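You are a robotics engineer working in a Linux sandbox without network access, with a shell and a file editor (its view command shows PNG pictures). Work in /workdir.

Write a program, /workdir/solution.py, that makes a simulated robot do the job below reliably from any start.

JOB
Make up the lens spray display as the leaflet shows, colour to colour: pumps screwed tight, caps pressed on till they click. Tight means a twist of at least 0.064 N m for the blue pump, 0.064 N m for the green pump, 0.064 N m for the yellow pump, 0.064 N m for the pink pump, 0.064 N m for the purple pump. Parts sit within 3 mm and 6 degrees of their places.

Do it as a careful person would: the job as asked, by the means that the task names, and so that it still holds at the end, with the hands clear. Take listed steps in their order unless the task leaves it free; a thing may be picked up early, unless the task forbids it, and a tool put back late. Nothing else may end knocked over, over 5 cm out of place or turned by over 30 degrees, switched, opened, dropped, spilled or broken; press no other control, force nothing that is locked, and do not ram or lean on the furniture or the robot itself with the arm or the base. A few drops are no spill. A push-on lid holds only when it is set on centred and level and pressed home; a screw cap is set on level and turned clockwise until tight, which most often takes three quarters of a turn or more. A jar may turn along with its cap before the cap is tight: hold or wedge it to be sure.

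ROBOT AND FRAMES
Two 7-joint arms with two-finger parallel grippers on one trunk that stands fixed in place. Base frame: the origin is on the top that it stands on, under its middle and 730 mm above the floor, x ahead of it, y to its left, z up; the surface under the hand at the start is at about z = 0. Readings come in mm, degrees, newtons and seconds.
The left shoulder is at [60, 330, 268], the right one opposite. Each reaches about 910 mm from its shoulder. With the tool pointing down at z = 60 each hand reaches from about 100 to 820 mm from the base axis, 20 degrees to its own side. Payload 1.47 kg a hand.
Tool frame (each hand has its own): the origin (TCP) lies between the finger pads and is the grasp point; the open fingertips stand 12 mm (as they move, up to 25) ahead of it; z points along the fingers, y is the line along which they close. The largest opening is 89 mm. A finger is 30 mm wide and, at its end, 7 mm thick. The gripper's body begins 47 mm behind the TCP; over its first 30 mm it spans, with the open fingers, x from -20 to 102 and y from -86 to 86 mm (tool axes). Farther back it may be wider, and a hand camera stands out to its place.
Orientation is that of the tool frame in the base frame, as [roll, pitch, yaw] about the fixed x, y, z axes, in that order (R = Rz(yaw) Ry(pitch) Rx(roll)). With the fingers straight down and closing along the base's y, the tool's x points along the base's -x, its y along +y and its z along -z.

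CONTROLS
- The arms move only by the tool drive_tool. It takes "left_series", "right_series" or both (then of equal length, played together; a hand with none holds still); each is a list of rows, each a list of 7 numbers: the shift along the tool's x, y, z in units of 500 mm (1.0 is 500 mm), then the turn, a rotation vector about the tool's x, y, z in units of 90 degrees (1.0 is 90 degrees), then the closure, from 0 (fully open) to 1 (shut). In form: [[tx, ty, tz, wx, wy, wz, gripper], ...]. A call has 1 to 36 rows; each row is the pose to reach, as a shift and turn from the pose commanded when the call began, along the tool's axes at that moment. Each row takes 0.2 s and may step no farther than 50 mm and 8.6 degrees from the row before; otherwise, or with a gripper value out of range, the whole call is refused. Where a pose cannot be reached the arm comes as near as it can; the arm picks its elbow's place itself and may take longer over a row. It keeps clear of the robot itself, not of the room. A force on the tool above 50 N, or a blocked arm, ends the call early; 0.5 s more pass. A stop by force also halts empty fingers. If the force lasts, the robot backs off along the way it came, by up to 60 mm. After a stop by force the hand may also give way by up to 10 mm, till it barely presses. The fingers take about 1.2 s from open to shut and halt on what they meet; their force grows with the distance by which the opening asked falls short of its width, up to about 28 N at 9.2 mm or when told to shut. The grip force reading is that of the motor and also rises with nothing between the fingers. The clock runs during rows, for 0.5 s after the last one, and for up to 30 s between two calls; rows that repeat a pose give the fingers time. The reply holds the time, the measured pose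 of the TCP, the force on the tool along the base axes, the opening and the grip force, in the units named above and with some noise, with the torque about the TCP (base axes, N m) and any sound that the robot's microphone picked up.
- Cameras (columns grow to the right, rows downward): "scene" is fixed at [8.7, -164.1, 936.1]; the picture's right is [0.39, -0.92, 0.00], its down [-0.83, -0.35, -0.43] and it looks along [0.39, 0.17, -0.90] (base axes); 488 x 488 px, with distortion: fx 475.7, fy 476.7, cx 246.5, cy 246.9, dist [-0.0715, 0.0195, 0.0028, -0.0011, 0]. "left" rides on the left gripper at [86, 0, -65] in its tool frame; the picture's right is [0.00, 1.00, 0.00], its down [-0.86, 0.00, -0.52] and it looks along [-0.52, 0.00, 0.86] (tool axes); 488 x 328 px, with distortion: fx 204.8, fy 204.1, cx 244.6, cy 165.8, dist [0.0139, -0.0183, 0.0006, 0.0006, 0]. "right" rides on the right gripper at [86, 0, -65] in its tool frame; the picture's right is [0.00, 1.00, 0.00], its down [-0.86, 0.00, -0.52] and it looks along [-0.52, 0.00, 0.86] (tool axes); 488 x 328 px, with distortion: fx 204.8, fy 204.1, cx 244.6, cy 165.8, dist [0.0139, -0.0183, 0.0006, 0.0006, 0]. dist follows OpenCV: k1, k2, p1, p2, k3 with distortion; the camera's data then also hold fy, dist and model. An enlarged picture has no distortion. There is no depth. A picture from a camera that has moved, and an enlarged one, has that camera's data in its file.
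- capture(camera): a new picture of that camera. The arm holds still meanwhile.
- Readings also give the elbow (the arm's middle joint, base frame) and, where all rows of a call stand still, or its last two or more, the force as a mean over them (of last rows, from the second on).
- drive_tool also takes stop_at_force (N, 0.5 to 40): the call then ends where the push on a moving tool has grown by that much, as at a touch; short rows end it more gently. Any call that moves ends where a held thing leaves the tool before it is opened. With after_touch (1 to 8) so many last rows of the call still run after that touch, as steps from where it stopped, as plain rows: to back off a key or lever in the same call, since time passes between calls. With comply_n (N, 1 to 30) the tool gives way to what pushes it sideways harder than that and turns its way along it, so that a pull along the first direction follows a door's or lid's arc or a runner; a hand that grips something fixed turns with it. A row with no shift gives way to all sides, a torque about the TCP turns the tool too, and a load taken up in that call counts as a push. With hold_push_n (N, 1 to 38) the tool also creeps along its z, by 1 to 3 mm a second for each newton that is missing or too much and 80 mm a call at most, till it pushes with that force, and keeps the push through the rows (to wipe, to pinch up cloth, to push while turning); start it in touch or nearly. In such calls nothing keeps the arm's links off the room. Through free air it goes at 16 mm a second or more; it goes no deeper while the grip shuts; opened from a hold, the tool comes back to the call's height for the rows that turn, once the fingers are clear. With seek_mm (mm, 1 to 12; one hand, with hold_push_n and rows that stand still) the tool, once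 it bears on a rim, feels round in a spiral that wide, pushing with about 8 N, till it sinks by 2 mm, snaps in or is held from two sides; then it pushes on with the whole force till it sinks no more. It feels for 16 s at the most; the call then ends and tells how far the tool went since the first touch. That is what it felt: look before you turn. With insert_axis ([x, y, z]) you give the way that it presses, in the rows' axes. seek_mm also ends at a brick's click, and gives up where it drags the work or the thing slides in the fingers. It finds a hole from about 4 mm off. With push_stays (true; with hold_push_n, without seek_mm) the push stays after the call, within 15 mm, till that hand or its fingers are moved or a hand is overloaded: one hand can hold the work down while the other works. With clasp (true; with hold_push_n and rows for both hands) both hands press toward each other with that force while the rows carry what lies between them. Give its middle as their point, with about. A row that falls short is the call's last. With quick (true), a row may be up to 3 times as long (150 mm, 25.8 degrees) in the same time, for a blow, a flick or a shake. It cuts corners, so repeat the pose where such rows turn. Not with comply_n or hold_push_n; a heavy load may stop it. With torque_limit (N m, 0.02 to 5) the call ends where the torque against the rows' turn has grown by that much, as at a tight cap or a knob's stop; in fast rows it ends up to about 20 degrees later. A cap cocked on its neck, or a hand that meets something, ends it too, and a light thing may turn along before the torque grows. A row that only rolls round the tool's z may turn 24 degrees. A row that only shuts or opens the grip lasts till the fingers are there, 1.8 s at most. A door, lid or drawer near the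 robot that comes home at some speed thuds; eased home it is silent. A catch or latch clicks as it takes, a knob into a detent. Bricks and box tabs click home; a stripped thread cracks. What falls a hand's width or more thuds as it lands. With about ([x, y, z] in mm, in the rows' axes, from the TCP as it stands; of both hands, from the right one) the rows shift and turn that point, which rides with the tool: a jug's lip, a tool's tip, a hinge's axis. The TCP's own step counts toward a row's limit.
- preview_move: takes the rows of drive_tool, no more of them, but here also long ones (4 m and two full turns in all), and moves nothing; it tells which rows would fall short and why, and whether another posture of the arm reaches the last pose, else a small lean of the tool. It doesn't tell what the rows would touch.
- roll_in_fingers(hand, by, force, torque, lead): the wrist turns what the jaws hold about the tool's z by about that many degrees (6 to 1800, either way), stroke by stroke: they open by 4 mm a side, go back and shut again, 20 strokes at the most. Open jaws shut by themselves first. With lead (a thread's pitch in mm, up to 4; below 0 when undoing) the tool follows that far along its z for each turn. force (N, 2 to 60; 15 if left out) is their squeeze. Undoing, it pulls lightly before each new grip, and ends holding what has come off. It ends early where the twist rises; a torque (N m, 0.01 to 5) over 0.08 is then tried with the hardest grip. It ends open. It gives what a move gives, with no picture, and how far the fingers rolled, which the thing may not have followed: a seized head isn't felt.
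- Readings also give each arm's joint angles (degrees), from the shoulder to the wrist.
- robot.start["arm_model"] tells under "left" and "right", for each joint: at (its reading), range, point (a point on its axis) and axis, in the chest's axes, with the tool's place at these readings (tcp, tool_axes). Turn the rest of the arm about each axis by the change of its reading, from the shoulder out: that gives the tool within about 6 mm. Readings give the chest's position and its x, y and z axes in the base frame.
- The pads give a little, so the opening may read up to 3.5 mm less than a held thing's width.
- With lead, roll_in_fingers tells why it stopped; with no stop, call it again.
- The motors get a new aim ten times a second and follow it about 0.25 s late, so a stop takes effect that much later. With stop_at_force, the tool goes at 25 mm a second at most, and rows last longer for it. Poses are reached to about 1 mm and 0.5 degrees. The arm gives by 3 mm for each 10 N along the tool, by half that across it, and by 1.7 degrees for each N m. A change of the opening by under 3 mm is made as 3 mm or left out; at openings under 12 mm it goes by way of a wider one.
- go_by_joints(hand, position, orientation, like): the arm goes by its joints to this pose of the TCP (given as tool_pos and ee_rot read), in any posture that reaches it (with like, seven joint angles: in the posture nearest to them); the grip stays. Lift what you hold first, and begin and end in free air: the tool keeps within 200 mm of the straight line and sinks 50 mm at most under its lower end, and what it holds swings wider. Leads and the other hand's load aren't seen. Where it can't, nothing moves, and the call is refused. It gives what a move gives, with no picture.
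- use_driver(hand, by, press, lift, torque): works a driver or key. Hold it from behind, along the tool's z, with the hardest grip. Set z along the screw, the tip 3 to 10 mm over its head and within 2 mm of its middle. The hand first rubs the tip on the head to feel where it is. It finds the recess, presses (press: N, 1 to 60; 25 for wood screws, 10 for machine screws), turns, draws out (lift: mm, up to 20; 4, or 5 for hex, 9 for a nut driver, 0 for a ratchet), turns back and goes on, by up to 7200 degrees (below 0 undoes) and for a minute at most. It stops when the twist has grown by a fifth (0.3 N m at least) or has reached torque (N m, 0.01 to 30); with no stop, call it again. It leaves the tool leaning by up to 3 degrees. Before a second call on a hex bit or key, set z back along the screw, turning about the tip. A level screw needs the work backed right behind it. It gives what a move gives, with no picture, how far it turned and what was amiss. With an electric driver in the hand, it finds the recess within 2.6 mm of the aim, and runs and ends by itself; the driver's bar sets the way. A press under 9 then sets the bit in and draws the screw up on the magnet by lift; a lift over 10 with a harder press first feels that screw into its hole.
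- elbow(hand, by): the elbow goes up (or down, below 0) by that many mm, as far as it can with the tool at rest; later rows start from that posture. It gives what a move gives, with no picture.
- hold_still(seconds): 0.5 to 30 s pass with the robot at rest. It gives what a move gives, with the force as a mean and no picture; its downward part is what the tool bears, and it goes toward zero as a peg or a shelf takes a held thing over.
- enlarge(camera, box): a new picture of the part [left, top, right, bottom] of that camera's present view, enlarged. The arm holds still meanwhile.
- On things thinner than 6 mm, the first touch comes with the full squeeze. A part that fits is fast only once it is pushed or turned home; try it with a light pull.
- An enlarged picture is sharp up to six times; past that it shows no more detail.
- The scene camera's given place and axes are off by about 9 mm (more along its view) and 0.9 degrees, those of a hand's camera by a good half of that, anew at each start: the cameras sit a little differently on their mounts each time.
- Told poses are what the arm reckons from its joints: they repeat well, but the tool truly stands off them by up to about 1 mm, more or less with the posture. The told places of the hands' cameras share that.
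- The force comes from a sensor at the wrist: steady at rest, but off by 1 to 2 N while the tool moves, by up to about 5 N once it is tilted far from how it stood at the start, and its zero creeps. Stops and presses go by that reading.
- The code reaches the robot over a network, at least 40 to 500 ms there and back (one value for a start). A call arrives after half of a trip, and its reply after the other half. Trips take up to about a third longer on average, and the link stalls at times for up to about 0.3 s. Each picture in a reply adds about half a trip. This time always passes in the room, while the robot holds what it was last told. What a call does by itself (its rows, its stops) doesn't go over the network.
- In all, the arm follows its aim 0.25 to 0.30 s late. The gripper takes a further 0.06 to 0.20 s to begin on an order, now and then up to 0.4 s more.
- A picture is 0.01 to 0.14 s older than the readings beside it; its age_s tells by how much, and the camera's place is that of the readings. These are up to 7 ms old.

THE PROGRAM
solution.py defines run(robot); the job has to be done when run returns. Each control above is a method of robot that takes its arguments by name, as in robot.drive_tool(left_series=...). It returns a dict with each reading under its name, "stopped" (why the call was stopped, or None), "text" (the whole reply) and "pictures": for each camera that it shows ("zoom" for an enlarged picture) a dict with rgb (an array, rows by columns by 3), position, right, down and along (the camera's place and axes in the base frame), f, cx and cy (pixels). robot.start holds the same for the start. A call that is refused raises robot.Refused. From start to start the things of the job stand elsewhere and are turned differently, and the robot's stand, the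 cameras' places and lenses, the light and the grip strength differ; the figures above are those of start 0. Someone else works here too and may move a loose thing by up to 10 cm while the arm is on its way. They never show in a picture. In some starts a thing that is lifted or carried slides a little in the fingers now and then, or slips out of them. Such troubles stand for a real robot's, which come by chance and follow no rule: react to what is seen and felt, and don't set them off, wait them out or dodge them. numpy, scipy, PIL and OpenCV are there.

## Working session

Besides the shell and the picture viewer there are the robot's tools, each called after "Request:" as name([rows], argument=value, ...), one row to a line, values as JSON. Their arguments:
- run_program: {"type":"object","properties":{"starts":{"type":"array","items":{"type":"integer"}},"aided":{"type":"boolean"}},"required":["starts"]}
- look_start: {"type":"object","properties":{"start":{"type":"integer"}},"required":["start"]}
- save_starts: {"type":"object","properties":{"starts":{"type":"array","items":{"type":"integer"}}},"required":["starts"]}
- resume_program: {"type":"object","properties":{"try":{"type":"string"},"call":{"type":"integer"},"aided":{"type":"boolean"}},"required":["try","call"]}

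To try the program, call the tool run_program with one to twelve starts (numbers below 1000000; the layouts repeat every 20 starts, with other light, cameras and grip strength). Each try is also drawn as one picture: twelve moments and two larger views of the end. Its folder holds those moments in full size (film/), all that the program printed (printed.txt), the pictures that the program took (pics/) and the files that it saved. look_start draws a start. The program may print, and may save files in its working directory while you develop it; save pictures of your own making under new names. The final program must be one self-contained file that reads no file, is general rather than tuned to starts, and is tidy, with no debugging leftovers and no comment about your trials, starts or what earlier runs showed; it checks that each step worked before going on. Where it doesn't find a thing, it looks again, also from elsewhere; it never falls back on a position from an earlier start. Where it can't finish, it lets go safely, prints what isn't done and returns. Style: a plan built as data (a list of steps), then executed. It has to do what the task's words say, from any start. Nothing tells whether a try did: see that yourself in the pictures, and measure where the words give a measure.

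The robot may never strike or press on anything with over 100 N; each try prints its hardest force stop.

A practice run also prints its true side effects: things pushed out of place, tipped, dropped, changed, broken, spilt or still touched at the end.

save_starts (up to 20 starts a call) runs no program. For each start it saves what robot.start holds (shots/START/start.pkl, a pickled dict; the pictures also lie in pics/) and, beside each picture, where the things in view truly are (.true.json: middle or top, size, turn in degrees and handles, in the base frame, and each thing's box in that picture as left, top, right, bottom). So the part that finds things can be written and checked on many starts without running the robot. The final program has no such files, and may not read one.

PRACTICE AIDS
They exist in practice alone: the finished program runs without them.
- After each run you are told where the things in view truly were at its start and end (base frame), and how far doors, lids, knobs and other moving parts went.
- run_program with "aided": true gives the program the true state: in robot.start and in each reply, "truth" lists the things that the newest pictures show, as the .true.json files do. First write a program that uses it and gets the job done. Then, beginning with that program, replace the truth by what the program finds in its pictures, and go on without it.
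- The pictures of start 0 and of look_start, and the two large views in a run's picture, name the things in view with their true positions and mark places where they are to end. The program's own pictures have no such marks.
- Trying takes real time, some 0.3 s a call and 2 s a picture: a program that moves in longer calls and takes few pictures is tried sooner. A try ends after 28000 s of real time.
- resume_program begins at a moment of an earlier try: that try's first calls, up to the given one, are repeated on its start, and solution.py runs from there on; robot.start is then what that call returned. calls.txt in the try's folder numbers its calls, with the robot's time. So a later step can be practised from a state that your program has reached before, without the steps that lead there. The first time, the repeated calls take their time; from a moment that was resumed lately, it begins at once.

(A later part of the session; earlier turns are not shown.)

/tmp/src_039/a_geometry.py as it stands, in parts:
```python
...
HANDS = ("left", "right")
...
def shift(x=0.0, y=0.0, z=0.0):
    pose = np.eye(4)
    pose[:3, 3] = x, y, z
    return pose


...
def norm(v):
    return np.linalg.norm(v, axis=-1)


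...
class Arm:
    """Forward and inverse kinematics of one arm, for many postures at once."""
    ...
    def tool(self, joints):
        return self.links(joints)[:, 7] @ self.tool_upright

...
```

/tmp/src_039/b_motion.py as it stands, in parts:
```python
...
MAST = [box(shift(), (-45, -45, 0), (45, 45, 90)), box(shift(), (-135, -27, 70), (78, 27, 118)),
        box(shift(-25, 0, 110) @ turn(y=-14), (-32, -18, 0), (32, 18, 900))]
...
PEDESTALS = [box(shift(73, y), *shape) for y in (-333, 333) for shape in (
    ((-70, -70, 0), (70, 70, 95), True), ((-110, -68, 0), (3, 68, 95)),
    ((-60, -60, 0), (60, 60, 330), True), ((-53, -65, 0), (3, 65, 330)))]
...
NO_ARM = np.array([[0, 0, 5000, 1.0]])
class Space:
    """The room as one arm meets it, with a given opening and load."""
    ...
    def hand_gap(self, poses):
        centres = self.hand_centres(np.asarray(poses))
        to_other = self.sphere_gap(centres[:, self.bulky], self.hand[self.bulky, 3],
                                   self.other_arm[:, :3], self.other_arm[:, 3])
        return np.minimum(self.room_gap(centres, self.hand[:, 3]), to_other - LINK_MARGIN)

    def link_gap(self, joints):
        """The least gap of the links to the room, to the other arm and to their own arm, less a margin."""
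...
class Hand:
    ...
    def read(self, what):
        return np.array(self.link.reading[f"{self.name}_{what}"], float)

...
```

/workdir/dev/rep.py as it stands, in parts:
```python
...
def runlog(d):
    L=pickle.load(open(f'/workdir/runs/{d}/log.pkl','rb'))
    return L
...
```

```bash
cd /workdir && cat > /tmp/t4.py <<'E'
exec(open('/workdir/dev/rep.py').read())
np.set_printoptions(precision=0,suppress=True)
out=[]
for d in sorted(os.path.basename(p) for p in glob.glob('/workdir/runs/03[3489]_*')):
    L=runlog(d);st=L[0][2];chest=shift(*st["chest position"]);chest[:3,:3]=np.transpose(st["chest axes"])
    A={h:Arm(st['arm_model'][h],chest) for h in HANDS};last=st
    for j,(a,k,r) in enumerate(L):
        if a=='go_by_joints':
            h=k['hand'];q0=np.array(last[h+'_joint angles']);q1=np.array(k['like']);Q=np.linspace(q0,q1,41);W=A[h].tool(Q)[:,:3,3]
            u=W[-1]-W[0];t=np.clip((W-W[0])@u/max(u@u,1e-6),0,1);dev=norm(W-W[0]-t[:,None]*u).max();sink=min(W[0,2],W[-1,2])-W[:,2].min()
            oh='right' if h=='left' else 'left'
            S=Space(A[h],MAST+PEDESTALS,NO_ARM,60);lg=S.link_gap(Q).min();hg=S.hand_gap(A[h].tool(Q)).min()
            dt=None if isinstance(r,str) else r['t']-last['t']
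            out.append((isinstance(r,str),dev,sink,abs(q1-q0).max(),lg,hg,W[:,2].min(),dt or 0,d,j,q0,q1,h))
        if not isinstance(r,str) and 'left_tool_pos' in r: last=r
pickle.dump(out,open('/tmp/gbj.pkl','wb'))
ok=[o for o in out if not o[0]];ref=[o for o in out if o[0]]
X=np.array([o[1:8] for o in ok]);print('ok pct',np.percentile(X,[0,1,50,95,99,100],axis=0))
print('ok sink>30',sum(X[:,1]>30),'>50',sum(X[:,1]>50),'dev>150',sum(X[:,0]>150),'dev>200',sum(X[:,0]>200))
for o in sorted(ref,key=lambda o:o[2]): print(np.array(o[1:7]),o[8][-8:],o[9],o[12][0],o[10],o[11]) if o[2]<50 and o[1]<200 else 0
print(len(ref),sum(o[2]>=50 for o in ref),sum(o[1]>=200 for o in ref))
E
python3 /tmp/t4.py
```

```text
ok pct [[  0.   0.   2.  -0.  -2. 125.   1.]
 [  1.   0.   7.  15.  13. 128.   1.]
 [ 23.   0. 103.  32.  40. 168.   3.]
 [ 91.   9. 289.  32.  40. 315.   7.]
 [155.  37. 324.  32.  40. 321.   9.]
 [373.  83. 328.  32.  40. 366.  36.]]
ok sink>30 63 >50 13 dev>150 39 dev>200 5
[ 31.   0. 277.  32.  40. 130.] _start72 146 r [  22.   -4.  -13.  142.  -10.   34. -145.] [ 128.  -40.  -76.  162. -153.   72.  133.]
[117.   0. 318.  32.  40. 129.] _start72 188 r [  78.  -58.  -52.  168.  -49.   56. -166.] [  27.  -15.   40.  161. -101.   62.  152.]
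[ 37.   0. 248.   8.  40. 128.] _start72 282 l [  57.  -24.  -10.  159.  -18.   40. -119.] [ 16. -44.  65. 173. -55.  24. 129.]
[ 15.   0. 186.  32.  40. 131.] _start74 179 l [ 31.  17. -16. 112.  24.  64.  47.] [  48.   -4.  -24.  146.   94.   59. -139.]
[ 72.   0. 198.   9.  20. 130.] _start75 241 r [ 79.  19.  -0. 108. -11.  57. -60.] [  3. -52.  69. 171. -65.  35. 139.]
[ 63.   0. 257.  11.  40. 133.] _start77 287 r [  68.  -51.  -34.  168.  -48.   68. -122.] [  9. -49.  71. 170. -56.  43. 135.]
[104.   0. 234. -37.  40. 134.] _start83 133 r [102.  36. -23.  88.   4.  98. 164.] [ 116.  -14.  -56.  143. -108.   20.  -70.]
[ 11.   0. 292.   9.  40. 131.] _start83 177 l [ 32. -41.  49. 167.  52.  31. 155.] [  35.  -26.  -26.  164.   78.   59. -137.]
[ 10.   0. 211.  32.  40. 131.] _start83 220 l [ 31.   3. -11. 130. -11.  51. -58.] [ 33. -24.  49. 164. -99.  54. 153.]
[ 52.   0. 125.   8.  -2. 170.] _start84 112 l [ 49.  -1.   6. 128.   0.  54. -35.] [ 119.  -45.  -22.  161.   -7.   91. -160.]
[ 11.   0. 220.  32.  40. 130.] _start84 184 l [ 41.   1. -19. 133. -12.  49. -66.] [ 33. -25.  50. 165. -99.  53. 153.]
[ 32.   0. 192.  32.  40. 131.] _start84 226 l [ 46. -11. -14. 145. -26.  56. -52.] [ 51. -15.  28. 155. -95.  52. 140.]
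[ 41.   0.  88.  32.  22. 135.] _start85 419 l [ 41. -40.  13. 165.   3.  74. 162.] [ 98.  48. -72.  77.  35. 103. 149.]
[  6.   0. 177.  32.  40. 135.] _start86 179 l [ 66.   6.  18. 129. -20.  84. 139.] [ 99.  10. -20. 118. -32.  90. -38.]
[ 51.   0. 213.  12.  40. 130.] _start87 315 l [  54.  -40.  -50.  173. -135.   22.  111.] [  80.   -9.  -20.  142.  -65.   18. -102.]
[ 55.   0.  91.  11.  40. 132.] _start89 340 l [ 41.   8. -22. 126.  18.  46.  88.] [ 21. -49.  68. 171. -59.  43. 136.]
[  7.   0.  28.   1.  -0. 209.] _start91 149 l [ 82. -60.  31. 159.   8. 101. -40.] [ 71. -47.  27. 131.   1. 116. -56.]
[ 18.   0.  47.  -1.  -1. 209.] _start91 170 l [ 82. -60.  31. 159.   8. 101. -41.] [ 62. -32.  31. 112.  -3. 121. -74.]
[ 20.   0.  45.   1.  -1. 209.] _start91 191 l [ 82. -60.  31. 159.   8. 101. -41.] [ 61. -33.  29. 115.   1. 120. -70.]
[ 10.   0.  37.   2.   1. 209.] _start91 212 l [ 82. -60.  31. 159.   8. 101. -41.] [ 70. -41.  28. 122.  -1. 119. -62.]
[ 12.   0.  32.  -2.  -0. 209.] _start91 233 l [ 82. -60.  31. 159.   8. 101. -41.] [ 53. -34.  38. 129.  -1. 110. -72.]
[  5.   0.  23.   1.  -1. 209.] _start91 255 l [ 82. -60.  31. 159.   8. 101. -40.] [ 75. -52.  26. 136.   1. 116. -50.]
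[ 33.   0. 276.  32.  40. 129.] _start92 134 r [  23.   -4.  -14.  142.  -10.   33. -145.] [ 127.  -42.  -78.  163. -155.   71.  131.]
[126.   0. 320.  32.  40. 130.] _start92 176 r [  78.  -58.  -51.  168.  -49.   57. -165.] [   7.  -25.   58.  162. -101.   50.  155.]
[ 42.   0. 260.  13.  40. 127.] _start92 270 l [  63.  -19.  -19.  153.   -8.   45. -129.] [ 15. -42.  65. 171. -57.  25. 131.]
[ 95.   0. 195.  32.  40. 131.] _start92 399 l [ 125.  -28.  -97.  127.  -34.   55. -134.] [ 66.   6. -20. 111.   2.  63.  60.]
[ 67.   0. 258.  12.  40. 133.] _start97 309 r [  68.  -51.  -34.  169.  -48.   67. -122.] [  7. -49.  72. 169. -58.  41. 136.]
[ 29.   0. 145.   5.  15. 130.] start100 217 l [ 72.  40.   9.  76. -11.  74. -27.] [109.  14. -27. 102. -65. 104. 118.]
[ 13.   0. 203.  24.  40. 130.] start101 267 r [102. -21. -14. 163. -55.  72. 144.] [ 83. -13. -19. 140. -49.  67. -59.]
[ 45.   0. 105.  32.  40. 130.] start103 152 l [ 115.  -43.  -52.  165.  -62.   39. -126.] [  14.   59.   53.   67.  -16.  139. -150.]
[ 65.   0. 258.  10.  40. 134.] start117 305 r [  68.  -51.  -34.  168.  -48.   68. -122.] [  7. -50.  71. 170. -59.  40. 136.]
[ 13.   0.  38.   0.   0. 207.] start131 100 l [ 80. -61.  32. 159.   9. 101. -42.] [ 64. -40.  29. 122.   0. 118. -66.]
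[  1.   0.   7.  15.   2. 200.] start131 137 l [ 84. -45.  34. 156.   4. 100. 148.] [ 83. -46.  30. 149.   2. 107. 146.]
[ 10.   0. 122.  32.  33. 130.] start131 417 l [ 90. -36.  -7. 167. -31.  51. -75.] [100. -36. -12. 163. -65.  67.  46.]
[ 74.   0. 198.   7.  19. 129.] _start95 245 r [ 79.  20.  -0. 108. -11.  57. -60.] [  3. -53.  69. 172. -65.  33. 138.]
[ 11.   0. 221.  32.  40. 130.] start104 176 l [ 42.   1. -20. 132. -12.  50. -67.] [ 32. -25.  50. 165. -99.  52. 154.]
[ 37.   0. 185.  32.  40. 133.] start104 292 l [ 69. -30. -14. 170. -67.  65. 135.] [ 91.  11. -18. 113. -32.  79. -49.]
[ 14.   0. 198.  32.  40. 132.] start105 260 r [ 87.  26. -13.  99. -14.  65. -56.] [ 95.   2. -20. 139. -65.  84. 142.]
[122.   0.  89.  32.  40. 132.] start106 335 r [  92.    4.  -13.  128.   -2.   63. -100.] [ 120.  -80. -102.  127.    4.   78. -106.]
[ 53.   0.  91.  13.  40. 133.] start109 343 l [ 42.   8. -22. 126.  18.  47.  89.] [ 21. -47.  69. 170. -59.  44. 136.]
[ 54.   0. 226.  32.  40. 135.] start110 135 r [104.  38. -65. 114.  -3.  69. 140.] [ 108.  -38.  -62.  155. -113.   28.  -87.]
[124.   0. 321.  32.  40. 130.] start112 179 r [  77.  -57.  -51.  168.  -48.   56. -166.] [   7.  -25.   58.  162. -101.   50.  155.]
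[ 45.   0. 260.  11.  40. 127.] start112 275 l [  63.  -19.  -19.  153.   -8.   45. -130.] [ 14. -43.  65. 171. -58.  24. 131.]
[ 15.   0. 186.  32.  40. 132.] start114 178 l [ 30.  17. -16. 112.  24.  64.  46.] [  48.   -5.  -24.  146.   94.   59. -139.]
[ 13.   0. 207.  24.  40. 129.] start141 311 r [102. -21. -14. 163. -55.  72. 144.] [ 80. -23. -20. 148. -54.  66. -62.]
[ 15.   0. 167.  32.  31. 131.] _start79 334 r [  92.  -28.  -21.  164.  -41.   30. -119.] [ 82. -39.  -1. 167. -58.  65.  48.]
[ 30.   0. 266.  32.  40. 130.] start110 180 r [  51.  -46.  -44.  170.  -58.   40. -128.] [  86.  -22.  -16.  162. -107.   58.  138.]
[ 32.   0. 181.  28.  40. 131.] _start83 282 l [ 93.   1. -10. 132. -17.  61. -41.] [ 99.  -3. -14. 145. -82.  72. 140.]
[ 18.   0. 165.  32.  40. 130.] _start78 286 l [ 89. -12. -21. 149. -36.  41. -84.] [ 93.  -9. -20. 141. -51.  83.  80.]
[  9.   0. 117.  32.  40. 183.] _start78 142 l [ 83. -16.  -8. 148. -51.  66.  24.] [ 92. -14. -16. 155. -80.  77. 141.]
[ 18.   1. 110.  32.  40. 128.] start103 356 l [ 94.  -6. -14. 140. -12.  52. -48.] [101.   1. -16. 133. -46.  78.  63.]
[ 25.   1. 212.  32.  21. 131.] _start91 370 l [ 90. -35.  -7. 166. -31.  50. -76.] [ 77. -33.  15. 170. -62.  78. 137.]
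[ 34.   4. 170.  32.  40. 167.] _start75 349 l [ 86.  -4. -12. 134. -33.  73. -21.] [105.  25. -23. 127. -83.  83. 149.]
[ 20.   6. 132.  32.  40. 168.] start111 388 r [ 94.   3.  -6. 126. -33.  79.  12.] [122.  19. -30. 126. -57.  91. 144.]
[ 79.  10. 207.   6.  33. 163.] start111 246 l [ 94. -39. -28. 155. -21.  81. -42.] [ 67.  62. -82. 117.  51. 150. 165.]
[ 48.  12. 151.  32.  40. 160.] _start73 259 l [ 54. -16. -24. 140. -11.  71.  -1.] [ 96.  21. -16. 130. -85.  87. 150.]
[ 29.  21.  61.  32.  40. 184.] start141 72 l [ 135.   14. -126.  111.   11.   77.   90.] [ 88. -22. -65. 129. -23.  62. 100.]
[ 65.  38.  63.  32.  40. 167.] start141 64 l [ 79.  26. -91. 118.  29.  66. 153.] [ 65. -16. -28. 125.  -8.  69. 145.]
65 2 5
```

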